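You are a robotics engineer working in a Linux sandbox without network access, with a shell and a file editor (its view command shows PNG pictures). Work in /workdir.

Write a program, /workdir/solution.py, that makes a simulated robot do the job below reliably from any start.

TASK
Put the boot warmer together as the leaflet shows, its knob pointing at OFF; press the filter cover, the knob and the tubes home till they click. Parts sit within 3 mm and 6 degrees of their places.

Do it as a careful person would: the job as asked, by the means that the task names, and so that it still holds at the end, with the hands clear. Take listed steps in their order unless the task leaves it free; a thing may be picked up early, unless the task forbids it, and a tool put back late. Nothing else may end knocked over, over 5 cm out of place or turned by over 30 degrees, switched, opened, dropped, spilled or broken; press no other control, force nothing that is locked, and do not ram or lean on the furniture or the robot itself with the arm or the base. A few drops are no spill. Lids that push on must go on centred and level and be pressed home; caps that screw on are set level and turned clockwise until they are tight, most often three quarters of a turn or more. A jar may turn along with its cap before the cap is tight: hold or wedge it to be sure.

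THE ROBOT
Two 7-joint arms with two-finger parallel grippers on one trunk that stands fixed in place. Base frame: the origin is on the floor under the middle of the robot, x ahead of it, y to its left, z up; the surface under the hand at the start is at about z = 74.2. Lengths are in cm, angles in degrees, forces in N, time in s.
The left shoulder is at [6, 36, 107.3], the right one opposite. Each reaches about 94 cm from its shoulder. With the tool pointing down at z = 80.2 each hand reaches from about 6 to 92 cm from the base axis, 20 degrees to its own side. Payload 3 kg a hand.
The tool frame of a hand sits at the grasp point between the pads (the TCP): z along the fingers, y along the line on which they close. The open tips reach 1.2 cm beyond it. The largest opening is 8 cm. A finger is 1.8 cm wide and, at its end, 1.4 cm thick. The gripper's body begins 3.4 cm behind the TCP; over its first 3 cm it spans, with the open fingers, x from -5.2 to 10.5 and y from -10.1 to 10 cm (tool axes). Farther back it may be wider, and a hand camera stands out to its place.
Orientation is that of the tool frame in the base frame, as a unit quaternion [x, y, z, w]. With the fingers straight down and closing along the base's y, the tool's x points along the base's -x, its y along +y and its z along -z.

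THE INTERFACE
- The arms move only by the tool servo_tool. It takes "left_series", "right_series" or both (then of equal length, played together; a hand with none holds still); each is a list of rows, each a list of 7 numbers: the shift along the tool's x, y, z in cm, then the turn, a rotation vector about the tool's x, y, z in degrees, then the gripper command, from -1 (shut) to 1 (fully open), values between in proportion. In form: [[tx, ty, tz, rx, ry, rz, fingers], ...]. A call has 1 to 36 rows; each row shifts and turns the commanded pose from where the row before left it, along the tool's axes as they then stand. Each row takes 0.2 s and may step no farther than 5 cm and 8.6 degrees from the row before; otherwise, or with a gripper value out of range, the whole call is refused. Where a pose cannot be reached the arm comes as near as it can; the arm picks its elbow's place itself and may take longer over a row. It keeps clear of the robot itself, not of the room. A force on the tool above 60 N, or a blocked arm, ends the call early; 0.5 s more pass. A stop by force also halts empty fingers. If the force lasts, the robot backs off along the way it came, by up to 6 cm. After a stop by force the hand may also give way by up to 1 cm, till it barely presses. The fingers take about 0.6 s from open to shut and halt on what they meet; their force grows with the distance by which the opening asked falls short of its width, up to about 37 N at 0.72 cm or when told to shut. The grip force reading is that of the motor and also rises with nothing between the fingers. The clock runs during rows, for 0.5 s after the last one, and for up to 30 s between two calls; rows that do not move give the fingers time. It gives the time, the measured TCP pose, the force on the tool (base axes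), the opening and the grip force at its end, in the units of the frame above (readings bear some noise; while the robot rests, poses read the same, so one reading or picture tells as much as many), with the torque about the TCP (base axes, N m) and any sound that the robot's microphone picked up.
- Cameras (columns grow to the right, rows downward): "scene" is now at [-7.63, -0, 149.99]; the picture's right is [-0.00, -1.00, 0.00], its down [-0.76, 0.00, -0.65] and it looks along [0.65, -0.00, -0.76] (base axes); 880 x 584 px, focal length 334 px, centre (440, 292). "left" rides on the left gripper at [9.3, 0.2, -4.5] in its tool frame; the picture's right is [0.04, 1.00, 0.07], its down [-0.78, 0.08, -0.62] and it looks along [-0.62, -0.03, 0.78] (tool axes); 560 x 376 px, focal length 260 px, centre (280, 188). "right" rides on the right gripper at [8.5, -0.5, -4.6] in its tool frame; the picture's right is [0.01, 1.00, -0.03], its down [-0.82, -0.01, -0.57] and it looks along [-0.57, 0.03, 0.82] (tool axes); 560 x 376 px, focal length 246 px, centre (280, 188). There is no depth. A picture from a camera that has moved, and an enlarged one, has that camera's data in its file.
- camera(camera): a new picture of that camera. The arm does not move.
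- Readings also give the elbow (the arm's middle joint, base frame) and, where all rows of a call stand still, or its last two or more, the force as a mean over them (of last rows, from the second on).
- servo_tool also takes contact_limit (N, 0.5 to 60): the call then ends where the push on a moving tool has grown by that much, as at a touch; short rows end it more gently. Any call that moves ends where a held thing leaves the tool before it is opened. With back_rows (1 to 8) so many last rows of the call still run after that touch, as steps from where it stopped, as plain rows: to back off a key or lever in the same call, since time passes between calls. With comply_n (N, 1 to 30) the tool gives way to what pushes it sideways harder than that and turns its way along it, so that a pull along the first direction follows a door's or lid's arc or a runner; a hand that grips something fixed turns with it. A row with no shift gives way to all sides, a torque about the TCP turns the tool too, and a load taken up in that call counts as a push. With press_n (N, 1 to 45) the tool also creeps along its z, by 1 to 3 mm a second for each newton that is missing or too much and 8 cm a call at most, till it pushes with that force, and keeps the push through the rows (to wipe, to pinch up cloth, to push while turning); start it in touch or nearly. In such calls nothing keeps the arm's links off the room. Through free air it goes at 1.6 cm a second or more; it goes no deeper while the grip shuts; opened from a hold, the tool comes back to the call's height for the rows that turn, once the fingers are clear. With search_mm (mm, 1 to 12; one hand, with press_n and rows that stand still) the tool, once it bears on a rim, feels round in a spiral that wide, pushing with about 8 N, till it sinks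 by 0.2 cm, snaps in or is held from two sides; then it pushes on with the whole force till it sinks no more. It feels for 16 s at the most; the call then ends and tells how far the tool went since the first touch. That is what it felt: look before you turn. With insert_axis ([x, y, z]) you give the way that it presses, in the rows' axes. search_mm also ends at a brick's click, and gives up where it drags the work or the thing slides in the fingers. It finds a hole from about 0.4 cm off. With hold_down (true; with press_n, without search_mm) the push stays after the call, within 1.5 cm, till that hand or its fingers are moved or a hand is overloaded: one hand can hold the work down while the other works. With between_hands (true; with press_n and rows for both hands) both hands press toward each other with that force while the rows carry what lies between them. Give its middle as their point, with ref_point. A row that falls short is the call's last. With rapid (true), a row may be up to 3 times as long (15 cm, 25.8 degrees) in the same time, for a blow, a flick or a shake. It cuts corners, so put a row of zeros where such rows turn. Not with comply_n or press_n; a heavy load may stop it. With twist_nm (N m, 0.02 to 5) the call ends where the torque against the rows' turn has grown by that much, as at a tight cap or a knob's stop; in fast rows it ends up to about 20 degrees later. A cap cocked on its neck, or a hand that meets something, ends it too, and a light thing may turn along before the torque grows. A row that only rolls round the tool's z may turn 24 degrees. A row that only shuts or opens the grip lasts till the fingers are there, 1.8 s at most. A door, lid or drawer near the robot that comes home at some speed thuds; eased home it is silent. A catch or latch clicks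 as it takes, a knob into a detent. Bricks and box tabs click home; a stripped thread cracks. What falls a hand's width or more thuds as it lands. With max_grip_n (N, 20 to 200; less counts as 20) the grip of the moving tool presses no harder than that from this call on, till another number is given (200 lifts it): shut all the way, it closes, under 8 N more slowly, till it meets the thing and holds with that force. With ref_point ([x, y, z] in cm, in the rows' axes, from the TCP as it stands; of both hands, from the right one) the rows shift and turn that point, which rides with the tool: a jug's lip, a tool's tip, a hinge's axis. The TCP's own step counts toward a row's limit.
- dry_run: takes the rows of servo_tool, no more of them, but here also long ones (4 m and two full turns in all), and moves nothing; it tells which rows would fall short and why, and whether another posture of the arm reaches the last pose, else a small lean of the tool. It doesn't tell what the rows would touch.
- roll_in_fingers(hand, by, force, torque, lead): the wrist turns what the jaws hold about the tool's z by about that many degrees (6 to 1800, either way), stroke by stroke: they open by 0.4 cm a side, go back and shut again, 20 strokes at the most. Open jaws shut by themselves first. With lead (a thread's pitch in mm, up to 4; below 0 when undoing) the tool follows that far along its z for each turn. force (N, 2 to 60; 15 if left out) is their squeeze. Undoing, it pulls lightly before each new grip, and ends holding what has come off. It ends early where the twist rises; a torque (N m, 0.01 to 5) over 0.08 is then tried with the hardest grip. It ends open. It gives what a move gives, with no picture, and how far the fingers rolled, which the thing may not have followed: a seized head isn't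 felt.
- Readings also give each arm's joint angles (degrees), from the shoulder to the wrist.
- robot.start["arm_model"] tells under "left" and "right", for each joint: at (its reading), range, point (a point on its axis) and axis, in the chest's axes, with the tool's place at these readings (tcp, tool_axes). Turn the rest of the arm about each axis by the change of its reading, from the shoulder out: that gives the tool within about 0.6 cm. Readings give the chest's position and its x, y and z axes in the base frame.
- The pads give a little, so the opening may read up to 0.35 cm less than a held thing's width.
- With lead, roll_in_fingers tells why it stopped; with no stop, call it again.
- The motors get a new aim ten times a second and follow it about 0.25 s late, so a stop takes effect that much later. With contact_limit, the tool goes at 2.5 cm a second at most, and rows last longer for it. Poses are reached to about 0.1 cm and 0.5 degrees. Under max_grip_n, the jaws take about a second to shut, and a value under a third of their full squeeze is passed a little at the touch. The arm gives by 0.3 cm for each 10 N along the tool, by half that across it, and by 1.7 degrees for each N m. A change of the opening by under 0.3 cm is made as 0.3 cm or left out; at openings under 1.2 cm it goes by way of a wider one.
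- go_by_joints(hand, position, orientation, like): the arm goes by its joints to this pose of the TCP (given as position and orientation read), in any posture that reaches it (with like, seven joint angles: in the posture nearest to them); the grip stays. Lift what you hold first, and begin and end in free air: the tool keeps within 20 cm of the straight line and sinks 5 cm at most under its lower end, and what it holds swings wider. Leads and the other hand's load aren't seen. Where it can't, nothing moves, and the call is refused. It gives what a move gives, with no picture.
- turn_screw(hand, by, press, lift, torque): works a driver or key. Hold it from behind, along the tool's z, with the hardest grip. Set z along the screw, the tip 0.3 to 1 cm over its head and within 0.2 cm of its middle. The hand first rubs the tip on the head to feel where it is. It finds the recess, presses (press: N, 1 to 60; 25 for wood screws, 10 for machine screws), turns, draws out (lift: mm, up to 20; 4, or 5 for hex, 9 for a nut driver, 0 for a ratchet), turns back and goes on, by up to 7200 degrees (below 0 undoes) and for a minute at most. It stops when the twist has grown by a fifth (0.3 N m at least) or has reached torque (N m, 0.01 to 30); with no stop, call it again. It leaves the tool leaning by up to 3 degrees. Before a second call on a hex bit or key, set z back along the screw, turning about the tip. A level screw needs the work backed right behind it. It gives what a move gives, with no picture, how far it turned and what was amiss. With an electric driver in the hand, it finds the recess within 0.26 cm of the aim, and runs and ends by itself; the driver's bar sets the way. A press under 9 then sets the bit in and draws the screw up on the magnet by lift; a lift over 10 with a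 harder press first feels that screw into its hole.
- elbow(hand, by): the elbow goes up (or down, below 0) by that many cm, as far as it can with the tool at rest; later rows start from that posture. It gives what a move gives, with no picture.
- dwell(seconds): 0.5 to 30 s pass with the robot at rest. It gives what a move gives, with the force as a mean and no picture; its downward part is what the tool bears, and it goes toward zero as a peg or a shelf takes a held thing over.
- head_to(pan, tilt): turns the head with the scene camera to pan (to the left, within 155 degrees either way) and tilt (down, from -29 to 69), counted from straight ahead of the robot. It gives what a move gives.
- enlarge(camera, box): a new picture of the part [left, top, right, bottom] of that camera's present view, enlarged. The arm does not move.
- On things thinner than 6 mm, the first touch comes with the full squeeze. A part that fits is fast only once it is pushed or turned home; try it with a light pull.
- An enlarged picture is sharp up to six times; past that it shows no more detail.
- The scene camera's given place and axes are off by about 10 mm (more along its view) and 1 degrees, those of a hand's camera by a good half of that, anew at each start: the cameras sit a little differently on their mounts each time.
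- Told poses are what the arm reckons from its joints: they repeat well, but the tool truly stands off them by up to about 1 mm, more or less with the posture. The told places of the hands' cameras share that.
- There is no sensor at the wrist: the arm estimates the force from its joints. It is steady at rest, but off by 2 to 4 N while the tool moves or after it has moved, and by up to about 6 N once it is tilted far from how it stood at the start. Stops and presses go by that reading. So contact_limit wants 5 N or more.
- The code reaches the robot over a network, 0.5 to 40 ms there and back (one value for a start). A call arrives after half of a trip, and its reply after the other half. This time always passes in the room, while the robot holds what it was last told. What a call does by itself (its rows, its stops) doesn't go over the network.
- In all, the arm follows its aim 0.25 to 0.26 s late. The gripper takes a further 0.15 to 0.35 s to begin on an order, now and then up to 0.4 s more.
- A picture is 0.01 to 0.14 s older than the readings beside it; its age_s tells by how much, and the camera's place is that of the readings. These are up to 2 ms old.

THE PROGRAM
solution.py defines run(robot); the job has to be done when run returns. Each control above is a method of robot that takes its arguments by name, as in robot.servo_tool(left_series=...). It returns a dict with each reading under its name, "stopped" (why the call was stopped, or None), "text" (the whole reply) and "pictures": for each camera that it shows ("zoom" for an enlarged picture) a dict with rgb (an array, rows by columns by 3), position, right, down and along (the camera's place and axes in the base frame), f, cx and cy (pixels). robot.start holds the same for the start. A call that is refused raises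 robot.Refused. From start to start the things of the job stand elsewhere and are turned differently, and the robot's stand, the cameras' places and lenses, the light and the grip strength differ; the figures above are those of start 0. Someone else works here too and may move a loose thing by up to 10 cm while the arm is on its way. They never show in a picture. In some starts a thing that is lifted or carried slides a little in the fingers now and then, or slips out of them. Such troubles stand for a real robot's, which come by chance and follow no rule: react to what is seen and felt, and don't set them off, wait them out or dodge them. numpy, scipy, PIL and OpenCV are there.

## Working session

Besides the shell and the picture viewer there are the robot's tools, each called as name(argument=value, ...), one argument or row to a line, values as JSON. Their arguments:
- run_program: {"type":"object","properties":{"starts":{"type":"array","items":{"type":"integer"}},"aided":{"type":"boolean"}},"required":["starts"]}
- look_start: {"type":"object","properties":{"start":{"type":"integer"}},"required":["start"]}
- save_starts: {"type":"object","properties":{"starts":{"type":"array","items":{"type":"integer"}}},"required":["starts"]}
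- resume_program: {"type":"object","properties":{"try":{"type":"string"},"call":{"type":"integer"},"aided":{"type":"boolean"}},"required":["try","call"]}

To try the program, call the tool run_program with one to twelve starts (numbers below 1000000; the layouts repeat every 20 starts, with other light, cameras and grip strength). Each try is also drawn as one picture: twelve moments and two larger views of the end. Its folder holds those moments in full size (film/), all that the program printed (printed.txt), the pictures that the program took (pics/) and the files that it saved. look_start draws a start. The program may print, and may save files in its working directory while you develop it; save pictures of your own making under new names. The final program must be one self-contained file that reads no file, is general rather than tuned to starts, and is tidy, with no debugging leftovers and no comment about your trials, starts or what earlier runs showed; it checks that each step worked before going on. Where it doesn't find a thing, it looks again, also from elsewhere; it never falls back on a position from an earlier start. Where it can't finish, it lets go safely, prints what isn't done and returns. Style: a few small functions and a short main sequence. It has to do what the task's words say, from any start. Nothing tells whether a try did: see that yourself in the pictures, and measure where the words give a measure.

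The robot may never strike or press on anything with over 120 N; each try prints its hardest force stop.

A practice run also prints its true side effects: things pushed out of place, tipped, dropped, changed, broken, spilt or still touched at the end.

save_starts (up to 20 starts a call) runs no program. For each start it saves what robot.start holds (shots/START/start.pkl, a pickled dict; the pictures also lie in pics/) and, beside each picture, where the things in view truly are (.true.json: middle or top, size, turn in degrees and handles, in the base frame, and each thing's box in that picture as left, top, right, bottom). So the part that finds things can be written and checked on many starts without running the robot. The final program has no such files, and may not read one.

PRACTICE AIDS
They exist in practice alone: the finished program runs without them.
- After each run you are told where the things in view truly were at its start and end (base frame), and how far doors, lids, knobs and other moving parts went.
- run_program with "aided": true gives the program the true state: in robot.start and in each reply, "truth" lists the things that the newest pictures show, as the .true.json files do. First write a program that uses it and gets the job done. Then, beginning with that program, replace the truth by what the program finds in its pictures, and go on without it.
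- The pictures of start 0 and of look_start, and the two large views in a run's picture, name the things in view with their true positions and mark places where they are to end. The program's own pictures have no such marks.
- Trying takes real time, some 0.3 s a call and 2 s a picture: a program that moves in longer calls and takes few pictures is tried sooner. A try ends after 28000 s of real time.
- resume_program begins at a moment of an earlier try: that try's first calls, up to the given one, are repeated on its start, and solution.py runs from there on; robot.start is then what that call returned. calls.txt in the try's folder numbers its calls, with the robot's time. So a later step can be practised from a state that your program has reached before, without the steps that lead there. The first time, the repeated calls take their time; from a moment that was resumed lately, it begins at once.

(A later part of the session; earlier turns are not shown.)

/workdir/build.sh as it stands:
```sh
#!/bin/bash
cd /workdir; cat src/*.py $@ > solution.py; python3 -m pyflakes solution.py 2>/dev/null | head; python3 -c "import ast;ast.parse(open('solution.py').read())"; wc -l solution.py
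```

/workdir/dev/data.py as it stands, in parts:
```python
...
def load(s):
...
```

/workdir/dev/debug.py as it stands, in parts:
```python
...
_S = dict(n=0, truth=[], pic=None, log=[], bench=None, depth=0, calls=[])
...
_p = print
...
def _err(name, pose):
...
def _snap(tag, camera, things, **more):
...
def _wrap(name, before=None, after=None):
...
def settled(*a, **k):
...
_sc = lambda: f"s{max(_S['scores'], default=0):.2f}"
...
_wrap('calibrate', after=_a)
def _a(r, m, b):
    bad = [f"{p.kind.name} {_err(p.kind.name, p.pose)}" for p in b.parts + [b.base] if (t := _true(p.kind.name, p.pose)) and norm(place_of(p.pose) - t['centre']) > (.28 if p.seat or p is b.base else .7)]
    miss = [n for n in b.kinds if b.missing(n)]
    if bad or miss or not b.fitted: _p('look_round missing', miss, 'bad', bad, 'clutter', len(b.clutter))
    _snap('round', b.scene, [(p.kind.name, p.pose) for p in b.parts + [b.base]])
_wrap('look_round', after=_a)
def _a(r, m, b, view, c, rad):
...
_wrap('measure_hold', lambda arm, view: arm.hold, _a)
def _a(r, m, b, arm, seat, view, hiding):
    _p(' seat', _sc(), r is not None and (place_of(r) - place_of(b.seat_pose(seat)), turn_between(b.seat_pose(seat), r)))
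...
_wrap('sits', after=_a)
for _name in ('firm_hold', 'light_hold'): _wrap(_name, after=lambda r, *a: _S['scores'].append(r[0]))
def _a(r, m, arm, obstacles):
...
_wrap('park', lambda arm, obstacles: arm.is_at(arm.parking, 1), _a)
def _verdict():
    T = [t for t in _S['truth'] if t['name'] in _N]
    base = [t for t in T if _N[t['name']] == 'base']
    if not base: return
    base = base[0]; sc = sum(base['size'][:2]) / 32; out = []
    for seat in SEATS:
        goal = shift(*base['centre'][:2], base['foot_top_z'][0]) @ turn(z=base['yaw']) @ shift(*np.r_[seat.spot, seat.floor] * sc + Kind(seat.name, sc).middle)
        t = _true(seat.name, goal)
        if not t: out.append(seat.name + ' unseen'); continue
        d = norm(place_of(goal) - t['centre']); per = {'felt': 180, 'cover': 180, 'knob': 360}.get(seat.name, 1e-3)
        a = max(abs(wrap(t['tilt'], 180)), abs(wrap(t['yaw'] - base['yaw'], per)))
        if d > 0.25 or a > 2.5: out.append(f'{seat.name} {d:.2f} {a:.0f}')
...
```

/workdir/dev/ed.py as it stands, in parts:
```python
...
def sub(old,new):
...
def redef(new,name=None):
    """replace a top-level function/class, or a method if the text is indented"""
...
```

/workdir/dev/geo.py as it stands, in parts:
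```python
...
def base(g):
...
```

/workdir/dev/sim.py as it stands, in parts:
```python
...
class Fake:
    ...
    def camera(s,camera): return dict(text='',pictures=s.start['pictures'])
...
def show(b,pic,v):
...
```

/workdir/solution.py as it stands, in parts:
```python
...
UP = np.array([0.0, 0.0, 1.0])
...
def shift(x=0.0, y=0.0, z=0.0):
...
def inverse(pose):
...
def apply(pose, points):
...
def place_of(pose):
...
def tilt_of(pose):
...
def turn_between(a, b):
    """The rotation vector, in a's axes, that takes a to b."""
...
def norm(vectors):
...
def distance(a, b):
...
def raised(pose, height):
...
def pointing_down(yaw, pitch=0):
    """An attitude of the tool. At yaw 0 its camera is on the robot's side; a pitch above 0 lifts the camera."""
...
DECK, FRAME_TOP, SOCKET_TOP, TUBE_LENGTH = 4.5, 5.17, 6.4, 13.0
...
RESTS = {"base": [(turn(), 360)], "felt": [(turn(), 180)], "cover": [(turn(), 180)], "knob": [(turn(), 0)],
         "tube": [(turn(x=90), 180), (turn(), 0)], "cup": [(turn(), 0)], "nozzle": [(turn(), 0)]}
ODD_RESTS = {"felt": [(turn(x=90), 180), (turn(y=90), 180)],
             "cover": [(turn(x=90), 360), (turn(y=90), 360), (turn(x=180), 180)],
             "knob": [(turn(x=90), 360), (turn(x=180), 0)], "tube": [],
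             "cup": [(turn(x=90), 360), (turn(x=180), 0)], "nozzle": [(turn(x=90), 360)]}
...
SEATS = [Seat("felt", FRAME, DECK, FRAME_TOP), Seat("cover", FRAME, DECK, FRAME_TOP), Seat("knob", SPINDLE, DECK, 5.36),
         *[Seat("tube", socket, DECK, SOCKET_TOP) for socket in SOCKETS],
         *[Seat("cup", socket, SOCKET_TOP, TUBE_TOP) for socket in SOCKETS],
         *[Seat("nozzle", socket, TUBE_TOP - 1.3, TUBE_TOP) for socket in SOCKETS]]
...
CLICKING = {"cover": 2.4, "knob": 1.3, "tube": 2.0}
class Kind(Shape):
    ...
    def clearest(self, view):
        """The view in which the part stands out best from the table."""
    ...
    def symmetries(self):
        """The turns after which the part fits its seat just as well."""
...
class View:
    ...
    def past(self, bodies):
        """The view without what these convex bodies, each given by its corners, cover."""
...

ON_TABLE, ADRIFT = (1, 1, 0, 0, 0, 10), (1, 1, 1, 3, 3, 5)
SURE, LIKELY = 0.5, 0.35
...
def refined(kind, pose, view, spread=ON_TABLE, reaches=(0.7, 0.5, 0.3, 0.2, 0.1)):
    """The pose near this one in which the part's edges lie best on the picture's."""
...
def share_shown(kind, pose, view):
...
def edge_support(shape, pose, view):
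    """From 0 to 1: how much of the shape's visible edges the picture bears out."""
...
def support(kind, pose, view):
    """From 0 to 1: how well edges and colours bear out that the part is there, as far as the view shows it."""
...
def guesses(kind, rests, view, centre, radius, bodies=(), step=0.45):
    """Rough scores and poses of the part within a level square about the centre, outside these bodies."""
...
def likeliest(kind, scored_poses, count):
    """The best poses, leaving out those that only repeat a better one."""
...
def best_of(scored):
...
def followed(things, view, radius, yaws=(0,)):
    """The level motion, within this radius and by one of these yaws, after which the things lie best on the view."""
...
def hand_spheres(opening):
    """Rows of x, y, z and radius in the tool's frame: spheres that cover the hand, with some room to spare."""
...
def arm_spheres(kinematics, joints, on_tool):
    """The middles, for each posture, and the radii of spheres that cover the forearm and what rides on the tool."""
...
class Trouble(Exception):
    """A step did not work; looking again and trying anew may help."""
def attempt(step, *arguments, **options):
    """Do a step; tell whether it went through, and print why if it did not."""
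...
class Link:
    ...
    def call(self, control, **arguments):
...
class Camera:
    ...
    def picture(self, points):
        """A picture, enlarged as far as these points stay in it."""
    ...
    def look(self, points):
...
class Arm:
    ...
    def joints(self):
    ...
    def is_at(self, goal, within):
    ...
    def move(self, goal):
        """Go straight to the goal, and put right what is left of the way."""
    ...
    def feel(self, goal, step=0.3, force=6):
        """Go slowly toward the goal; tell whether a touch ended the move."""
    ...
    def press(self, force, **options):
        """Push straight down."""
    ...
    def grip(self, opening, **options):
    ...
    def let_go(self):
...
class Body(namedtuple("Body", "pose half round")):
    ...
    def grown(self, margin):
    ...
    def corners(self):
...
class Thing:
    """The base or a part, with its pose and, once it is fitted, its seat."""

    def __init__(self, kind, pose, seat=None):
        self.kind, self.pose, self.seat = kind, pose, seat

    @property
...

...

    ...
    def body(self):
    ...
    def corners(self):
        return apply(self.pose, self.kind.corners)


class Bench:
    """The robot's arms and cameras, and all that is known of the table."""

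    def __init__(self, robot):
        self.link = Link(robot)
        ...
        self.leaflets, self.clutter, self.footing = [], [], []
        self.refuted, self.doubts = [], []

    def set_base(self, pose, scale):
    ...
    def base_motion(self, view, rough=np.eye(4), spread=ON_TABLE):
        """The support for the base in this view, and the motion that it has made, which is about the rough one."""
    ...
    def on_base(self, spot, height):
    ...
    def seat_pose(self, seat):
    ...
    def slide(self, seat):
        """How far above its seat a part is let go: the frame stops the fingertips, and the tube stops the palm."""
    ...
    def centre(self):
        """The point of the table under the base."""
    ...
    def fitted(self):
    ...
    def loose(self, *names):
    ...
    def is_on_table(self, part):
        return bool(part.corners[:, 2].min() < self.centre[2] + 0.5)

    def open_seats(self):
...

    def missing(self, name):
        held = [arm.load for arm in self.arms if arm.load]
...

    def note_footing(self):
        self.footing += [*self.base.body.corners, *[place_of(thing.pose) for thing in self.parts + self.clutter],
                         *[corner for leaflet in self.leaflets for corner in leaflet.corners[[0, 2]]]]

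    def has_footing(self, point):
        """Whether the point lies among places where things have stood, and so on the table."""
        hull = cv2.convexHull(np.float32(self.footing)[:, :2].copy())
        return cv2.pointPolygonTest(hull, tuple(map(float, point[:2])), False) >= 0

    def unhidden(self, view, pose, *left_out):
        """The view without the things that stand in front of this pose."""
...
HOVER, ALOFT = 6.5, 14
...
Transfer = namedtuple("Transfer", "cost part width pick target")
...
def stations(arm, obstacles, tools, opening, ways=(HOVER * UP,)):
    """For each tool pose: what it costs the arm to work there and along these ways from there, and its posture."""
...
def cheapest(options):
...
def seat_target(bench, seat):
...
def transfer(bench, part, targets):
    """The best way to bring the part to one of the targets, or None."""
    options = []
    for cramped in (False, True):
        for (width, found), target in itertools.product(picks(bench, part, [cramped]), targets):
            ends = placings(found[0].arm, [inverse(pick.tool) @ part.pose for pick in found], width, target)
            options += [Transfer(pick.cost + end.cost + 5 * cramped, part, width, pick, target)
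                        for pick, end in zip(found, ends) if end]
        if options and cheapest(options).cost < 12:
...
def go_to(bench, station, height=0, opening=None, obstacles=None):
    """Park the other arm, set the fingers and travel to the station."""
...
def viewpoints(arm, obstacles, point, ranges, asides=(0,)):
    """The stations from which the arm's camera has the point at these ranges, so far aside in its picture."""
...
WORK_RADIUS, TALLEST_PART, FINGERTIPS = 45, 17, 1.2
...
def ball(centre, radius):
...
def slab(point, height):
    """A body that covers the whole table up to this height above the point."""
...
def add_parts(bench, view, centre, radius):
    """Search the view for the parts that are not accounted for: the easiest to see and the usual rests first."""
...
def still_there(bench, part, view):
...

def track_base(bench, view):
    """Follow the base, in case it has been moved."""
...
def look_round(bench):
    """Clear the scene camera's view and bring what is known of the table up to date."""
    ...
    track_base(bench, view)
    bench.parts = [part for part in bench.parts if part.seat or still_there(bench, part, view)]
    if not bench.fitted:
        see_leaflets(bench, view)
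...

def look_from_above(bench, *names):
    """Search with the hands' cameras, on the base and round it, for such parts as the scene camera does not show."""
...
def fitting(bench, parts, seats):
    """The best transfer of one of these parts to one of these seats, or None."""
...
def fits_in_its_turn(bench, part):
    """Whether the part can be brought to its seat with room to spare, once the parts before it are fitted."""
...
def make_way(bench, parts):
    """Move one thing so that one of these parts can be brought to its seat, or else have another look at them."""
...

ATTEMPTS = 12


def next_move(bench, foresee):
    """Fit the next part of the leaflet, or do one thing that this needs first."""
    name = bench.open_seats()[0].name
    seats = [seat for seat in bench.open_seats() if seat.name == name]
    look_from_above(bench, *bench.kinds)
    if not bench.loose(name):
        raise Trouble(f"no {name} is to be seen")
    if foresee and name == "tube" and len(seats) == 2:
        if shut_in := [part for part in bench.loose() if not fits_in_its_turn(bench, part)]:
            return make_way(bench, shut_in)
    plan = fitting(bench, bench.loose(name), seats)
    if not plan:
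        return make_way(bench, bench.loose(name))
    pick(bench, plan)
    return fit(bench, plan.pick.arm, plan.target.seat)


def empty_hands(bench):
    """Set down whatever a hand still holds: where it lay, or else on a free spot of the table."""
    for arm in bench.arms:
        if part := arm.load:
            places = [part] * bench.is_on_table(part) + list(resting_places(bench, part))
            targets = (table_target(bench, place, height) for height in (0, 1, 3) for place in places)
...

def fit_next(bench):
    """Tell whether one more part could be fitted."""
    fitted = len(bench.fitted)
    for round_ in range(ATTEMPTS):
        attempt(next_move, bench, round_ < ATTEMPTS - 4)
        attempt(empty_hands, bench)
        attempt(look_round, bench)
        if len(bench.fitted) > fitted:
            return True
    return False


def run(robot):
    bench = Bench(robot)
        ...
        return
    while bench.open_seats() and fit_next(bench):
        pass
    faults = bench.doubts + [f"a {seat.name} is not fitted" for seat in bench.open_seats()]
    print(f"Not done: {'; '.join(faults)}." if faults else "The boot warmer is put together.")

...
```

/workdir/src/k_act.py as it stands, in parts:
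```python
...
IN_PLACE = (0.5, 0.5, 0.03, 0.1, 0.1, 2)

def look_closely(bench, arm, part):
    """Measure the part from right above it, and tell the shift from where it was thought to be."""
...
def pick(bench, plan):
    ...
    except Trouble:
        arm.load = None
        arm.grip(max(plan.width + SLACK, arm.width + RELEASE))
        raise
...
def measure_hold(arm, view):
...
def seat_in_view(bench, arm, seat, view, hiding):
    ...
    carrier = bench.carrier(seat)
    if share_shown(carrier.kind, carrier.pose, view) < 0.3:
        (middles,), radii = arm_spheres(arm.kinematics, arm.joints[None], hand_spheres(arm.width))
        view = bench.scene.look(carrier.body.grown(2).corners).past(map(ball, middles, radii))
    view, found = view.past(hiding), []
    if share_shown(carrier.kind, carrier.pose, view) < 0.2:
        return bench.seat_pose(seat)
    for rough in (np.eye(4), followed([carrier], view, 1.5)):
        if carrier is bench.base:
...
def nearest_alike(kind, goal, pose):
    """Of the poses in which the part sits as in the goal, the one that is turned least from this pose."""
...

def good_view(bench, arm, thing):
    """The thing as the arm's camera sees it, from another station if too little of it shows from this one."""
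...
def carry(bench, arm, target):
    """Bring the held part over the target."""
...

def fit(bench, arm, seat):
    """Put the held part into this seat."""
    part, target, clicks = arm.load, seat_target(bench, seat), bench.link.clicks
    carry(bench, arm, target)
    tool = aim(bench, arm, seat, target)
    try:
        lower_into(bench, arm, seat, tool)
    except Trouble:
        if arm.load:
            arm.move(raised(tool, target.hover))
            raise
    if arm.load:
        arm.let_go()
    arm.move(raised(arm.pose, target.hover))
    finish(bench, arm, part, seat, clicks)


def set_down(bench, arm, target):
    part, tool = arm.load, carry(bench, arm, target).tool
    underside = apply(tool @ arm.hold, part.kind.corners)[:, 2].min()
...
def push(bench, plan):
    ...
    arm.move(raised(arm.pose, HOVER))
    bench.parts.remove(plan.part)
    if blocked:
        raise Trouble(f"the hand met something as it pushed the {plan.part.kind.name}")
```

```bash
cd /workdir && cp -r src dev/src_026 && cd dev && python3 - <<'EOF'
from ed import *
# ---- things
sub('''    """The base or a part, with its pose and, once it is fitted, its seat."""

    def __init__(self, kind, pose, seat=None):
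        self.kind, self.pose, self.seat = kind, pose, seat
''','''    """The base or a part. A fitted part has a seat; a loose one is stale if it has to be looked for anew."""

    def __init__(self, kind, pose, seat=None):
        self.kind, self.pose, self.seat = kind, pose, seat
        self.stale, self.clicked, self.presses, self.checked = False, False, 0, False
''')
redef('''
    def note_footing(self):
        """Note the places that are known to be on the table: where the kit stands, and in front of the leaflets."""
        self.footing += [*self.base.body.corners, *[place_of(part.pose) for part in self.parts]]
        for leaflet in self.leaflets:
            foot = leaflet.corners[[0, 2]]
            self.footing += [*foot, foot.mean(axis=0) - 25 * leaflet.pose[:3, 0]]
''')
sub('''"""Whether the point lies among places where things have stood, and so on the table."""
        hull''','hull')
sub('''        self.refuted, self.doubts = [], []
''','''        self.refuted, self.doubts, self.setbacks = [], [], 0
''')
sub('''    def missing(self, name):''','''    def next_seats(self):
        """The open seats of the leaflet's next step."""
        return [seat for seat in self.open_seats() if seat.name == self.open_seats()[0].name]

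    def progress(self):
        return sum(part.checked for part in self.fitted)

    def missing(self, name):''')
sub('''ON_TABLE, ADRIFT = (1, 1, 0, 0, 0, 10), (1, 1, 1, 3, 3, 5)''','''ON_TABLE, ADRIFT, FROM_AFAR = (1, 1, 0, 0, 0, 10), (1, 1, 1, 3, 3, 5), (0, 1, 1, 3, 3, 5)''')
# ---- survey
sub('''def track_base(bench, view):''','''def sighted(bench, seat):
    """The support for a part in or on this seat, and its pose, as the scene camera shows it."""
    placed = Thing(bench.kinds[seat.name], bench.seat_pose(seat))
    view = bench.scene.look(placed.body.grown(3).corners)
    view = bench.unhidden(view, placed.pose).past([bench.carrier(seat).corners] * (seat.name == "cup"))
    return best_of(settled(placed.kind, raised(placed.pose, height), view, FROM_AFAR) for height in (0, 0.7, 1.5, 2.3))


def track_base(bench, view):''')
sub('''    bench.parts = [part for part in bench.parts if part.seat or still_there(bench, part, view)]
''','''    bench.parts = bench.fitted + [part for part in bench.loose() if not part.stale and still_there(bench, part, view)]
    for seat in bench.next_seats():
        if bench.missing(seat.name) and sighted(bench, seat)[0] > SURE:
            bench.parts.append(Thing(bench.kinds[seat.name], bench.seat_pose(seat), seat))
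''')
redef('''
def look_down(bench, point):
    """Search for missing parts about this point, with a hand's camera that looks down on it."""
    obstacles = bench.obstacles() + [slab(bench.centre, TALLEST_PART)]
    station = cheapest(option._replace(cost=option.cost + 30 * (option.tool @ arm.camera.mount)[2, 2])
                       for arm in bench.arms if not arm.load for option in viewpoints(arm, obstacles, point, (34, 45)))
    if station:
        go_to(bench, station, obstacles=obstacles)
        view = station.arm.camera.look(ball(point, 22))
        if point[2] > bench.centre[2] + 1:
            add_parts(bench, view, point, 12)
        add_parts(bench, view, np.r_[point[:2], bench.centre[2]], 33)


def look_from_above(bench, *names):
    """Search on the base and round it for such parts as the scene camera does not show."""
    for offset in (UP * DECK * bench.base.kind.scale, (8, 16, 0), (8, -16, 0), (-15, 22, 0), (-15, -22, 0), (5, 40, 0)):
        if any(map(bench.missing, names)):
            look_down(bench, bench.centre + offset)
''','look_from_above')
# ---- acting
redef('''
def seen_closely(bench, part, view):
    """The support for the part at or near its place in a close view, and its pose."""
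    kind, before = part.kind, part.pose
    spread = ON_TABLE if bench.is_on_table(part) else ADRIFT
    others = likeliest(kind, guesses(kind, RESTS[kind.name] + ODD_RESTS[kind.name], view, part.foot, 4), 4)
    found = [settled(kind, pose, view, spread) for pose in [before] + others]
    score, pose = best_of((score - 0.1 * (abs(tilt_of(pose) - tilt_of(before)) > 45), pose) for score, pose in found)
    return found[0] if found[0][0] > score - 0.03 else (score, nearest_alike(kind, pose, before))


def look_closely(bench, arm, part):
    """Measure the part from right above it, and tell the shift from where it was thought to be.
    A view that leaves out one of its ends does not tell how far along its axis it lies."""
    kind, before = part.kind, part.pose
    view = bench.unhidden(kind.clearest(arm.camera.look(part.body.grown(2.5).corners)), before, part)
    score, pose = seen_closely(bench, part, view)
    cut_off, abreast = share_shown(kind, pose, view) < 0.9, pose @ shift(z=(inverse(pose) @ before)[2, 3])
    if cut_off and support(kind, abreast, view) > score - 0.25:
        pose = abreast
    if score < LIKELY:
        part.stale = True
        bench.refuted.append(part)
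        raise Trouble(f"the {kind.name} is not where it was seen")
    part.pose = pose
    if distance(before, pose) > 1 or norm(turn_between(before, pose)) > 10:
        if cut_off:
            bench.parts.remove(part)
            look_down(bench, part.foot)
        raise Trouble(f"the {kind.name} lies otherwise than it was seen")
    return pose @ inverse(before)
''','look_closely')
sub('''        return apply(self.pose, self.kind.corners)

''','''        return apply(self.pose, self.kind.corners)

    @property
    def foot(self):
        return np.r_[place_of(self.pose)[:2], self.corners[:, 2].min()]

''')
sub("bool(part.corners[:, 2].min() < self.centre[2] + 0.5)","bool(part.foot[2] < self.centre[2] + 0.5)")
sub('''        arm.load = None
        arm.grip(max(plan.width''','''        arm.load, part.stale = None, True
        arm.grip(max(plan.width''')
sub('''    bench.parts.remove(plan.part)
    if blocked:''','''    plan.part.stale = True
    if blocked:''')
sub('''    if share_shown(carrier.kind, carrier.pose, view) < 0.3:
        (middles,), radii = arm_spheres(arm.kinematics, arm.joints[None], hand_spheres(arm.width))
        view = bench.scene.look(carrier.body.grown(2).corners).past(map(ball, middles, radii))
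    view, found = view.past(hiding), []
    if share_shown(carrier.kind, carrier.pose, view) < 0.2:
        return bench.seat_pose(seat)
''','XXX')
redef('''
def seat_in_view(bench, seat, view):
    """The seat's pose as a hand's view shows it, or None."""
    carrier, found = bench.carrier(seat), []
    if share_shown(carrier.kind, carrier.pose, view) < 0.2:
        return None
    for rough in (np.eye(4), followed([carrier], view, 1.5)):
        if carrier is bench.base:
            found.append(bench.base_motion(view, rough, IN_PLACE))
        else:
            pose = refined(carrier.kind, rough @ carrier.pose, view, IN_PLACE)
            found.append((edge_support(carrier.kind, pose, view), pose @ inverse(carrier.pose)))
    score, motion = best_of(found)
    return motion @ bench.seat_pose(seat) if score > SURE else None
''')
redef('''
def aim(bench, arm, seat, trusting):
    """Bring the held part over the seat and measure both in one picture. The tool's pose for letting go,
    or None if the seat does not show and its known place is not to be trusted."""
    kind, target = arm.load.kind, seat_target(bench, seat)
    rim = ball(place_of(bench.on_base(seat.spot, seat.rim)), 4)
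    carry(bench, arm, target)
    for _ in range(3):
        held = Thing(kind, arm.pose @ arm.hold)
        view = arm.camera.look(np.vstack([held.body.grown(1).corners, rim]))
        measure_hold(arm, view)
        held.pose = arm.pose @ arm.hold
        goal = seat_in_view(bench, seat, view.past([held.corners]))
        if goal is None and not trusting:
            return None
        goal = raised(bench.seat_pose(seat) if goal is None else goal, bench.slide(seat))
        tool = nearest_alike(kind, goal, held.pose) @ inverse(arm.hold)
        if arm.is_at(raised(tool, target.hover), 0.7):
            break
        arm.move(raised(tool, target.hover))
    return tool
''')
redef('''
def press_home(bench, part):
    """Press on the part's top with the fingertips, harder and harder, till it clicks."""
    clicks, opening, obstacles = bench.link.clicks, CLICKING[part.kind.name], bench.obstacles(part)
    top = raised(part.pose, part.kind.middle[2] + FINGERTIPS)
    tools = [top @ pointing_down(yaw, pitch) for yaw in range(0, 360, 15) for pitch in (-20, 0, 20)]
    station = cheapest(option for arm in bench.arms for option in stations(arm, obstacles, tools, opening))
    part.presses += 1
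    if not station:
        raise Trouble(f"no hand gets onto the {part.kind.name} to press it")
    arm = station.arm
    go_to(bench, station, 3.5, opening)
    if arm.feel(raised(station.tool, -0.5)):
        for force in (30, 45):
            if bench.link.clicks == clicks:
                arm.press(force, comply_n=7)
        if bench.link.clicks == clicks:
            arm.move(raised(station.tool, 1.5))
            arm.feel(raised(station.tool, -2.5), step=0.12, force=50)
    part.clicked = bench.link.clicks > clicks
    arm.move(raised(station.tool, HOVER))
''')
redef('', 'good_view'); redef('', 'sits')
redef('''
def check(bench, part):
    """Look whether a part that was let go sits in its seat, and press it home if it has yet to click."""
    name, (score, pose) = part.kind.name, sighted(bench, part.seat)
    skew = norm(turn_between(part.pose, pose)[:3 if len(part.kind.symmetries()) < 5 else 2])
    sits = score > LIKELY and skew < 6 and distance(pose, part.pose) < (0.9 if name == "nozzle" else 0.6)
    if not sits and not part.clicked:
        part.seat, part.pose, part.stale = None, pose, score < LIKELY
        raise Trouble(f"the {name} does not sit right")
    if name in CLICKING and not part.clicked and part.presses < 3:
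        press_home(bench, part)
        return
    part.checked = True
    if not sits:
        bench.doubts.append(f"the {name} clicked, but does not look as if it sat right")
    elif name in CLICKING and not part.clicked:
        bench.doubts.append(f"the {name} sits in its place, but was not heard to click")
''','finish')
redef('''
def fit(bench, arm, seat):
    """Put the held part into this seat. If the hand's camera does not show the seat, look round for the base first."""
    kind, clicks = arm.load.kind, bench.link.clicks
    tool = aim(bench, arm, seat, trusting=False)
    if tool is None:
        look_round(bench)
        tool = aim(bench, arm, seat, trusting=True)
    hover = seat_target(bench, seat).hover
    if not attempt(lower_into, bench, arm, seat, tool) and arm.load:
        arm.move(raised(tool, hover))
        raise Trouble(f"the {seat.name} has to be taken anew")
    part = Thing(kind, bench.seat_pose(seat), seat)
    part.clicked = bench.link.clicks > clicks
    bench.parts.append(part)
    if arm.load:
        arm.let_go()
    arm.move(raised(arm.pose, hover))
''')
sub('''            options += [Transfer(pick.cost + end.cost + 5 * cramped, part, width, pick, target)
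                        for pick, end in zip(found, ends) if end]''','''            extras = 5 * cramped + 5 * max(bench.setbacks - 1, 0) * chance.random(len(found))
            options += [Transfer(pick.cost + end.cost + extra, part, width, pick, target)
                        for pick, end, extra in zip(found, ends, extras) if end]''')
sub('''    """The best way to bring the part to one of the targets, or None."""
    options = []
''','''    """The best way to bring the part to one of the targets, or None. After setbacks, other ways get a chance."""
    options, chance = [], np.random.default_rng(bench.setbacks)
''')
redef('''
def next_move(bench, foresee):
    """Check the part that was fitted last, or fit the next one of the leaflet, or do one thing that this needs first."""
    for part in bench.fitted:
        if not part.checked:
            check(bench, part)
        if not part.checked or not bench.open_seats() and bench.progress() == len(SEATS):
            return None
    seats = bench.next_seats()
    name = seats[0].name
    look_from_above(bench, *bench.kinds)
    if not bench.loose(name):
        raise Trouble(f"no {name} is to be seen")
    if foresee and name == "tube" and len(seats) == 2:
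        if shut_in := [part for part in bench.loose() if not fits_in_its_turn(bench, part)]:
            return make_way(bench, shut_in)
    plan = fitting(bench, bench.loose(name), seats)
    if not plan:
        return make_way(bench, bench.loose(name))
    pick(bench, plan)
    return fit(bench, plan.pick.arm, plan.target.seat)
''')
sub('''    for part in bench.fitted:
        if not part.checked:
            check(bench, part)
        if not part.checked or not bench.open_seats() and bench.progress() == len(SEATS):
            return None
''','''    if unchecked := [part for part in bench.fitted if not part.checked]:
        return check(bench, unchecked[0])
''')
redef('''
def fit_next(bench):
    """Tell whether one more part could be fitted."""
    before = bench.progress()
    for round_ in range(ROUNDS):
        went_well = attempt(next_move, bench, round_ < ROUNDS // 2)
        bench.setbacks = 0 if went_well else bench.setbacks + 1
        if bench.progress() > before:
            return True
        attempt(empty_hands, bench)
        attempt(look_round, bench)
    return False
''')
sub("ATTEMPTS = 12","ROUNDS = 20")
sub("while bench.open_seats() and fit_next(bench):","while bench.progress() < len(SEATS) and fit_next(bench):")
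sub('''    faults = bench.doubts + [f"a {seat.name} is not fitted" for seat in bench.open_seats()]
''','''    done = [part.seat for part in bench.fitted if part.checked]
    faults = bench.doubts + [f"a {seat.name} is not fitted" for seat in SEATS if seat not in done]
''')
EOF
python3 - <<'EOF'
p='/workdir/dev/debug.py'; s=open(p).read()
a=s.index("def _a(r, m, b, arm, seat, view, hiding):"); b=s.index("for _name in ('firm_hold'")
s=s[:a]+'''def _a(r, m, b, seat, view):
    _p(' seat', _sc(), r is not None and (place_of(r) - place_of(b.seat_pose(seat)), turn_between(b.seat_pose(seat), r)))
_wrap('seat_in_view', after=_a)
_wrap('lower_into', after=lambda r, m, b, arm, seat, tool: _p(' lowered', place_of(arm.pose) - place_of(tool)))
def _a(r, m, b, seat):
    _p(' sighted', seat.name, f's{r[0]:.2f}', 'off', place_of(r[1]) - place_of(b.seat_pose(seat)), turn_between(b.seat_pose(seat), r[1]).round(1), _err(seat.name, r[1])); _snap('inspect', b.scene, [(seat.name, r[1])], seat=SEATS.index(seat))
_wrap('sighted', after=_a)
_wrap('check', after=lambda r, m, b, part: _p(' inspect', part.checked))
_wrap('press_home', after=lambda r, m, b, part: _p(' pressed', part.clicked))
'''+s[b:]
s=s.replace("def _verdict():\n","def _verdict():\n    _S['bench'].link.call('camera', camera='scene')\n")
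# keep the wide picture for the round snapshot
s=s.replace("_wrap('look_round', after=_a)","_wrap('track_base', lambda b, view: _S.update(wide=(_S['pic'], _S['truth'])))\n_wrap('look_round', after=_a)")
s=s.replace("def _a(r, m, b):\n    bad =","def _a(r, m, b):\n    _S['pic'], _S['truth'] = _S['wide']\n    bad =")
open(p,'w').write(s)
EOF
cd /workdir && ./build.sh dev/debug.py && python3 -m pyflakes solution.py 2>/dev/null | head; grep -n "XXX" src/*; sed -n '/^def seat_in_view/,/^def lower_into/p' src/k_act.py | head -30; python3 -c "import solution"
```

```text
1980 solution.py
def seat_in_view(bench, seat, view):
    """The seat's pose as a hand's view shows it, or None."""
    carrier, found = bench.carrier(seat), []
    if share_shown(carrier.kind, carrier.pose, view) < 0.2:
        return None
    for rough in (np.eye(4), followed([carrier], view, 1.5)):
        if carrier is bench.base:
            found.append(bench.base_motion(view, rough, IN_PLACE))
        else:
            pose = refined(carrier.kind, rough @ carrier.pose, view, IN_PLACE)
            found.append((edge_support(carrier.kind, pose, view), pose @ inverse(carrier.pose)))
    score, motion = best_of(found)
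    return motion @ bench.seat_pose(seat) if score > SURE else None


def nearest_alike(kind, goal, pose):
    """Of the poses in which the part sits as in the goal, the one that is turned least from this pose."""
    return min(goal @ kind.symmetries(), key=lambda alike: norm(turn_between(pose, alike)))


def aim(bench, arm, seat, trusting):
    """Bring the held part over the seat and measure both in one picture. The tool's pose for letting go,
    or None if the seat does not show and its known place is not to be trusted."""
    kind, target = arm.load.kind, seat_target(bench, seat)
    rim = ball(place_of(bench.on_base(seat.spot, seat.rim)), 4)
    carry(bench, arm, target)
    for _ in range(3):
        held = Thing(kind, arm.pose @ arm.hold)
        view = arm.camera.look(np.vstack([held.body.grown(1).corners, rim]))
        measure_hold(arm, view)
```

run_program(
  starts=[41,44,45,47,49,53,56,59],
  aided=true,
)

```text
start 41: the program ran to its end; ended at 751 s after 287 calls; force stops 0; side effects: none; picture: runs/027_start41/film.png
truly, at the start (base frame, cm): boot warmer base middle [56.8, -14.4, 77.2], turned -7.0 degrees; felt filter middle [46.9, -28.8, 74.5], turned 38.0 degrees; drip cup middle [38.2, -9.3, 74.4], turned 163.0 degrees; nozzle middle [67.1, 4.5, 77.1], turned 177.0 degrees; drip cup middle [51.5, 18.0, 74.4], turned -166.0 degrees; nozzle middle [30.8, -32.6, 77.1], turned -36.0 degrees; filter cover middle [57.9, -28.3, 74.7], turned -148.0 degrees; timer knob middle [32.1, -11.8, 74.5], turned 118.0 degrees; air tube middle [47.5, 6.4, 75.4], turned -24.0 degrees; air tube middle [39.8, -38.0, 75.4], turned 84.0 degrees; worn sole brush middle [54.7, 27.4, 75.7], turned -106.0 degrees; thumb nut middle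 [63.4, 41.2, 77.0], turned -112.0 degrees; boot scraper middle [54.6, 44.7, 78.3], turned -112.0 degrees; leaflet middle [82.9, 46.7, 87.6], turned -94.0 degrees; new sole brush middle [54.6, 44.7, 76.4], turned -112.0 degrees; leaflet middle [80.9, -16.2, 87.6], turned -94.0 degrees
truly, at the end (base frame, cm): boot warmer base middle [56.4, -14.2, 77.2], turned -9.0 degrees; felt filter middle [51.6, -17.1, 79.5], turned 171.0 degrees; drip cup middle [51.0, -9.8, 81.6], turned 126.0 degrees; nozzle middle [51.0, -9.8, 95.2], turned 124.0 degrees; drip cup middle [62.9, -11.6, 81.6], turned -162.0 degrees; nozzle middle [62.9, -11.7, 95.2], turned -11.0 degrees; filter cover middle [51.5, -17.2, 79.8], turned 172.0 degrees; timer knob middle [60.6, -18.7, 79.5], turned -8.0 degrees; air tube middle [51.0, -9.8, 86.0], turned 82.0 degrees; air tube middle [62.9, -11.6, 86.0], turned -85.0 degrees; thumb nut middle [45.7, 48.2, 77.0], turned -112.0 degrees; boot scraper middle [54.6, 44.7, 78.3], turned -112.0 degrees; new sole brush middle [54.6, 44.7, 76.4], turned -112.0 degrees
The boot warmer is put together.
real 612 s, cpu 74

start 44: the program ran to its end; ended at 1016 s after 381 calls; force stops 1, the hardest at 62 N; side effects: none; picture: runs/027_start44/film.png
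truly, at the start (base frame, cm): boot warmer base middle [66.6, -18.6, 77.5], turned 163.0 degrees; felt filter middle [79.0, 10.9, 74.6], turned 114.0 degrees; drip cup middle [50.0, 15.3, 74.6], turned 49.0 degrees; nozzle middle [67.2, -0.3, 77.4], turned -116.0 degrees; drip cup middle [45.4, -8.4, 74.6], turned -103.0 degrees; nozzle middle [44.1, -25.4, 77.4], turned -170.0 degrees; filter cover middle [56.1, 1.1, 74.9], turned 127.0 degrees; timer knob middle [56.3, -27.2, 74.6], turned -19.0 degrees; air tube middle [61.5, 21.9, 75.6], turned -178.0 degrees; air tube middle [69.5, 10.6, 81.4], turned -86.0 degrees; worn sole brush middle [63.5, 35.4, 75.9], turned -89.0 degrees; boot scraper middle [64.3, 53.7, 78.6], turned -90.0 degrees; thumb nut middle [54.4, 53.6, 77.2], turned -90.0 degrees; new sole brush middle [64.3, 53.7, 76.6], turned -90.0 degrees
truly, at the end (base frame, cm): boot warmer base middle [61.0, -15.4, 77.5], turned 164.0 degrees; felt filter middle [66.5, -12.9, 80.0], turned 164.0 degrees; drip cup middle [66.2, -20.7, 82.2], turned 6.0 degrees; nozzle middle [66.1, -20.6, 96.5], turned -110.0 degrees; drip cup middle [53.8, -17.2, 82.2], turned -146.0 degrees; nozzle middle [53.8, -17.1, 96.5], turned -140.0 degrees; filter cover middle [66.5, -12.9, 80.2], turned 164.0 degrees; timer knob middle [57.2, -10.0, 80.0], turned 166.0 degrees; air tube middle [53.9, -17.2, 86.8], turned 52.0 degrees; air tube middle [66.1, -20.7, 86.8], turned -130.0 degrees; thumb nut middle [54.4, 53.6, 77.2], turned -90.0 degrees
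truly, parts that move: light switch rocker turns from -7 (shut) to 7 (open) degrees: 7 at the start, 7 to 7 on the way, 7 at the end
The boot warmer is put together.
real 787 s, cpu 120

start 45: the program ran to its end; ended at 638 s after 242 calls; force stops 0; side effects: none; picture: runs/027_start45/film.png
truly, at the start (base frame, cm): boot warmer base middle [58.4, 2.9, 78.2], turned 8.0 degrees; felt filter middle [45.7, 21.9, 75.5], turned 98.0 degrees; drip cup middle [66.2, -12.5, 75.5], turned -156.0 degrees; nozzle middle [69.0, 26.0, 78.1], turned 9.0 degrees; drip cup middle [71.4, -28.4, 75.5], turned 75.0 degrees; nozzle middle [42.6, -13.3, 78.1], turned 85.0 degrees; filter cover middle [56.6, -14.7, 75.7], turned -2.0 degrees; timer knob middle [54.2, 22.2, 75.5], turned -58.0 degrees; air tube middle [72.8, -11.8, 76.4], turned -73.0 degrees; air tube middle [56.7, -27.4, 76.4], turned -30.0 degrees; worn sole brush middle [55.3, 34.7, 76.8], turned -94.0 degrees
truly, at the end (base frame, cm): boot warmer base middle [58.4, 2.9, 78.2], turned 8.0 degrees; felt filter middle [54.7, -1.3, 80.5], turned 8.0 degrees; drip cup middle [52.0, 5.5, 82.5], turned -165.0 degrees; nozzle middle [63.8, 7.1, 95.9], turned -30.0 degrees; drip cup middle [63.7, 7.2, 82.5], turned 101.0 degrees; nozzle middle [52.0, 5.4, 95.9], turned -148.0 degrees; filter cover middle [54.7, -1.3, 80.7], turned 9.0 degrees; timer knob middle [63.7, -0.2, 80.5], turned 10.0 degrees; air tube middle [52.0, 5.4, 86.8], turned 121.0 degrees; air tube middle [63.7, 7.2, 86.8], turned 83.0 degrees; thumb nut middle [44.8, 54.7, 78.2], turned -88.0 degrees; boot scraper middle [54.9, 55.0, 79.6], turned -88.0 degrees; new sole brush middle [54.9, 55.0, 77.6], turned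 -88.0 degrees
truly, parts that move: light switch rocker turns from -7 (shut) to 7 (open) degrees: 7 at the start, 7 to 7 on the way, 7 at the end
The boot warmer is put together.
real 533 s, cpu 76

start 47: the program ran to its end; ended at 978 s after 285 calls; force stops 0; side effects: none; picture: runs/027_start47/film.png
truly, at the start (base frame, cm): boot warmer base middle [67.6, 0.8, 77.8], turned -132.0 degrees; felt filter middle [46.0, 10.5, 75.1], turned 57.0 degrees; drip cup middle [48.0, -6.3, 75.0], turned 148.0 degrees; nozzle middle [54.3, 7.9, 77.7], turned -36.0 degrees; drip cup middle [67.1, -21.5, 75.0], turned -24.0 degrees; nozzle middle [60.7, -23.1, 77.7], turned 7.0 degrees; filter cover middle [65.6, 28.9, 75.3], turned 140.0 degrees; timer knob middle [76.2, -18.6, 75.1], turned -98.0 degrees; air tube middle [53.3, 28.4, 75.9], turned -92.0 degrees; air tube middle [49.7, -20.9, 75.9], turned 142.0 degrees; worn sole brush middle [66.0, 40.8, 76.3], turned -107.0 degrees; boot scraper middle [61.9, 60.7, 79.0], turned -102.0 degrees; thumb nut middle [71.5, 58.6, 77.7], turned -102.0 degrees; new sole brush middle [61.9, 60.7, 77.1], turned -102.0 degrees; thumb nut middle [52.4, 62.8, 77.7], turned -102.0 degrees
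truly, at the end (base frame, cm): boot warmer base middle [67.6, 0.8, 77.8], turned -132.0 degrees; felt filter middle [67.3, 6.9, 80.9], turned 46.0 degrees; drip cup middle [48.0, -6.3, 75.0], turned 148.0 degrees; nozzle middle [47.1, 9.6, 77.7], turned -27.0 degrees; drip cup middle [67.1, -21.5, 75.0], turned -24.0 degrees; nozzle middle [60.7, -23.1, 77.7], turned 7.0 degrees; filter cover middle [65.6, 28.9, 75.3], turned 140.0 degrees; timer knob middle [76.2, -18.6, 75.1], turned -98.0 degrees; air tube middle [53.3, 28.4, 75.9], turned -92.0 degrees; air tube middle [49.7, -20.9, 75.9], turned 142.0 degrees; thumb nut middle [52.4, 62.8, 77.7], turned -102.0 degrees
Not done: a felt is not fitted; a cover is not fitted; a knob is not fitted; a tube is not fitted; a tube is not fitted; a cup is not fitted; a cup is not fitted; a nozzle is not fitted; a nozzle is not fitted.
real 722 s, cpu 200

start 49: the program ran to its end; ended at 723 s after 222 calls; force stops 0; side effects: none; picture: runs/027_start49/film.png
truly, at the start (base frame, cm): boot warmer base middle [57.1, -9.2, 77.5], turned 6.0 degrees; felt filter middle [48.0, 14.3, 74.8], turned 111.0 degrees; drip cup middle [59.9, 5.6, 74.7], turned 51.0 degrees; nozzle middle [70.5, 18.4, 77.4], turned -91.0 degrees; drip cup middle [38.1, -10.5, 74.7], turned -94.0 degrees; nozzle middle [38.0, -19.8, 77.4], turned 52.0 degrees; filter cover middle [46.1, 3.0, 75.0], turned 43.0 degrees; timer knob middle [60.6, -34.1, 74.8], turned -140.0 degrees; air tube middle [49.5, 22.7, 75.6], turned 177.0 degrees; air tube middle [44.7, -27.9, 75.6], turned -1.0 degrees; worn sole brush middle [59.0, 31.3, 76.0], turned -92.0 degrees; thumb nut middle [61.4, 47.8, 77.4], turned -105.0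 degrees; boot scraper middle [51.9, 50.3, 78.7], turned -105.0 degrees; new sole brush middle [51.9, 50.3, 76.8], turned -105.0 degrees; thumb nut middle [42.3, 52.8, 77.4], turned -105.0 degrees; leaflet middle [84.8, 50.9, 88.1], turned -91.0 degrees
truly, at the end (base frame, cm): boot warmer base middle [57.1, -9.2, 77.5], turned 6.0 degrees; felt filter middle [54.7, -8.1, 80.7], turned 41.0 degrees; drip cup middle [61.1, 16.8, 74.7], turned 99.0 degrees; nozzle middle [70.5, 18.4, 77.4], turned -91.0 degrees; drip cup middle [38.1, -10.5, 74.7], turned -94.0 degrees; nozzle middle [38.0, -19.8, 77.4], turned 52.0 degrees; filter cover middle [46.1, 3.0, 75.0], turned 43.0 degrees; timer knob middle [60.6, -34.1, 74.8], turned -140.0 degrees; air tube middle [49.5, 22.7, 75.6], turned 177.0 degrees; air tube middle [44.7, -27.9, 75.6], turned -1.0 degrees; thumb nut middle [42.3, 52.8, 77.4], turned -105.0 degrees; boot scraper middle [51.9, 50.3, 78.7], turned -105.0 degrees; new sole brush middle [51.9, 50.3, 76.8], turned -105.0 degrees; thumb nut middle [61.4, 47.8, 77.4], turned -105.0 degrees
Not done: a felt is not fitted; a cover is not fitted; a knob is not fitted; a tube is not fitted; a tube is not fitted; a cup is not fitted; a cup is not fitted; a nozzle is not fitted; a nozzle is not fitted.
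real 629 s, cpu 207

start 53: the program ran to its end; ended at 772 s after 299 calls; force stops 0; side effects: none; picture: runs/027_start53/film.png
truly, at the start (base frame, cm): boot warmer base middle [62.7, 3.3, 77.6], turned -82.0 degrees; felt filter middle [57.5, 19.9, 74.9], turned 55.0 degrees; drip cup middle [44.8, 14.6, 74.9], turned -64.0 degrees; nozzle middle [60.3, 29.1, 77.6], turned -97.0 degrees; drip cup middle [50.0, -23.4, 74.9], turned -149.0 degrees; nozzle middle [74.8, 6.5, 77.6], turned 125.0 degrees; filter cover middle [47.4, -6.0, 75.2], turned -158.0 degrees; timer knob middle [53.7, -12.3, 74.9], turned -98.0 degrees; air tube middle [70.1, 27.4, 75.8], turned -171.0 degrees; air tube middle [66.4, -18.5, 75.8], turned 73.0 degrees; worn sole brush middle [50.4, 37.6, 76.2], turned -82.0 degrees; boot scraper middle [49.8, 57.9, 78.9], turned -63.0 degrees; thumb nut middle [41.0, 53.4, 77.5], turned -63.0 degrees; new sole brush middle [49.8, 57.9, 77.0], turned -63.0 degrees; thumb nut middle [58.7, 62.4, 77.5], turned -63.0 degrees
truly, at the end (base frame, cm): boot warmer base middle [62.7, 3.3, 77.6], turned -82.0 degrees; felt filter middle [58.5, 7.2, 80.0], turned 98.0 degrees; drip cup middle [67.0, -2.2, 82.0], turned -120.0 degrees; nozzle middle [65.3, 9.7, 95.6], turned -139.0 degrees; drip cup middle [65.3, 9.7, 82.0], turned -90.0 degrees; nozzle middle [66.9, -2.2, 95.6], turned 30.0 degrees; filter cover middle [58.4, 7.1, 80.2], turned -82.0 degrees; timer knob middle [59.5, -2.0, 80.0], turned -81.0 degrees; air tube middle [65.3, 9.8, 86.4], turned 68.0 degrees; air tube middle [67.0, -2.2, 86.4], turned -82.0 degrees; thumb nut middle [41.0, 53.4, 77.5], turned -63.0 degrees; boot scraper middle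 [49.8, 57.9, 78.9], turned -63.0 degrees; new sole brush middle [49.8, 57.9, 77.0], turned -63.0 degrees; worn sole brush middle [50.4, 37.6, 76.2], turned -82.0 degrees; thumb nut middle [58.7, 62.4, 77.5], turned -63.0 degrees
truly, parts that move: light switch rocker turns from -7 (shut) to 7 (open) degrees: 7 at the start, 7 to 7 on the way, 7 at the end
The boot warmer is put together.
real 621 s, cpu 95

start 56: the program ran to its end; ended at 581 s after 226 calls; force stops 0; side effects: none; picture: runs/027_start56/film.png
truly, at the start (base frame, cm): boot warmer base middle [60.6, -19.8, 77.0], turned -95.0 degrees; felt filter middle [43.3, 21.8, 74.4], turned -154.0 degrees; drip cup middle [38.9, -14.8, 74.3], turned 150.0 degrees; nozzle middle [64.0, 12.1, 76.9], turned 156.0 degrees; drip cup middle [45.2, -20.7, 74.3], turned -19.0 degrees; nozzle middle [45.4, -13.3, 76.9], turned 133.0 degrees; filter cover middle [47.3, -31.2, 74.6], turned 97.0 degrees; timer knob middle [43.6, 9.0, 74.4], turned -99.0 degrees; air tube middle [53.3, -1.7, 75.2], turned 84.0 degrees; air tube middle [65.4, -40.0, 75.2], turned 35.0 degrees; worn sole brush middle [55.6, 30.0, 75.6], turned -96.0 degrees; leaflet middle [86.5, -4.2, 86.6], turned -91.0 degrees
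truly, at the end (base frame, cm): boot warmer base middle [60.5, -20.0, 77.0], turned -94.0 degrees; felt filter middle [57.2, -15.6, 79.3], turned -94.0 degrees; drip cup middle [64.2, -14.4, 81.3], turned -142.0 degrees; nozzle middle [64.2, -14.3, 94.5], turned -176.0 degrees; drip cup middle [63.6, -26.0, 81.3], turned 56.0 degrees; nozzle middle [63.5, -26.0, 94.5], turned 69.0 degrees; filter cover middle [57.2, -15.5, 79.5], turned 86.0 degrees; timer knob middle [56.4, -24.4, 79.3], turned -93.0 degrees; air tube middle [64.2, -14.4, 85.5], turned -93.0 degrees; air tube middle [63.5, -26.0, 85.5], turned -94.0 degrees; thumb nut middle [52.0, 48.5, 76.9], turned -101.0 degrees; boot scraper middle [61.6, 46.6, 78.3], turned -101.0 degrees
truly, parts that move: light switch rocker turns from -7 (shut) to 7 (open) degrees: 7 at the start, 7 to 7 on the way, 7 at the end
The boot warmer is put together.
real 529 s, cpu 62

start 59: the program ran to its end; ended at 659 s after 260 calls; force stops 0; side effects: none; picture: runs/027_start59/film.png
truly, at the start (base frame, cm): boot warmer base middle [62.1, -9.0, 78.2], turned -102.0 degrees; felt filter middle [62.9, 9.2, 75.5], turned 105.0 degrees; drip cup middle [74.3, -16.8, 75.5], turned -103.0 degrees; nozzle middle [50.6, 10.0, 78.1], turned -9.0 degrees; drip cup middle [59.2, -30.2, 75.5], turned -98.0 degrees; nozzle middle [71.6, -39.8, 78.1], turned 30.0 degrees; filter cover middle [49.4, -8.8, 75.8], turned -7.0 degrees; timer knob middle [57.3, 20.8, 75.5], turned 96.0 degrees; air tube middle [76.5, 12.9, 76.4], turned -68.0 degrees; air tube middle [44.5, -33.7, 76.4], turned 142.0 degrees; worn sole brush middle [58.6, 27.3, 76.9], turned -90.0 degrees; boot scraper middle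 [56.5, 45.2, 79.6], turned -81.0 degrees; thumb nut middle [66.4, 46.8, 78.2], turned -81.0 degrees; new sole brush middle [56.5, 45.2, 77.6], turned -81.0 degrees; thumb nut middle [46.7, 43.7, 78.2], turned -81.0 degrees
truly, at the end (base frame, cm): boot warmer base middle [62.4, -8.9, 78.2], turned -104.0 degrees; felt filter middle [60.0, -4.1, 80.4], turned 76.0 degrees; drip cup middle [67.0, -4.0, 82.4], turned -62.0 degrees; nozzle middle [64.3, -15.3, 95.5], turned -34.0 degrees; drip cup middle [64.2, -15.4, 82.4], turned -100.0 degrees; nozzle middle [67.0, -4.1, 95.5], turned 64.0 degrees; filter cover middle [59.9, -4.0, 80.6], turned 77.0 degrees; timer knob middle [57.6, -12.6, 80.4], turned -103.0 degrees; air tube middle [64.3, -15.3, 86.6], turned -74.0 degrees; air tube middle [67.0, -4.1, 86.6], turned -89.0 degrees; thumb nut middle [46.7, 43.7, 78.2], turned -81.0 degrees; boot scraper middle [56.5, 45.2, 79.6], turned -81.0 degrees; new sole brush middle [56.5, 45.2, 77.6], turned -81.0 degrees
truly, parts that move: light switch rocker turns from -7 (shut) to 7 (open) degrees: 7 at the start, 7 to 7 on the way, 7 at the end
Not done: the tube clicked, but does not look as if it sat right.
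real 554 s, cpu 75
```

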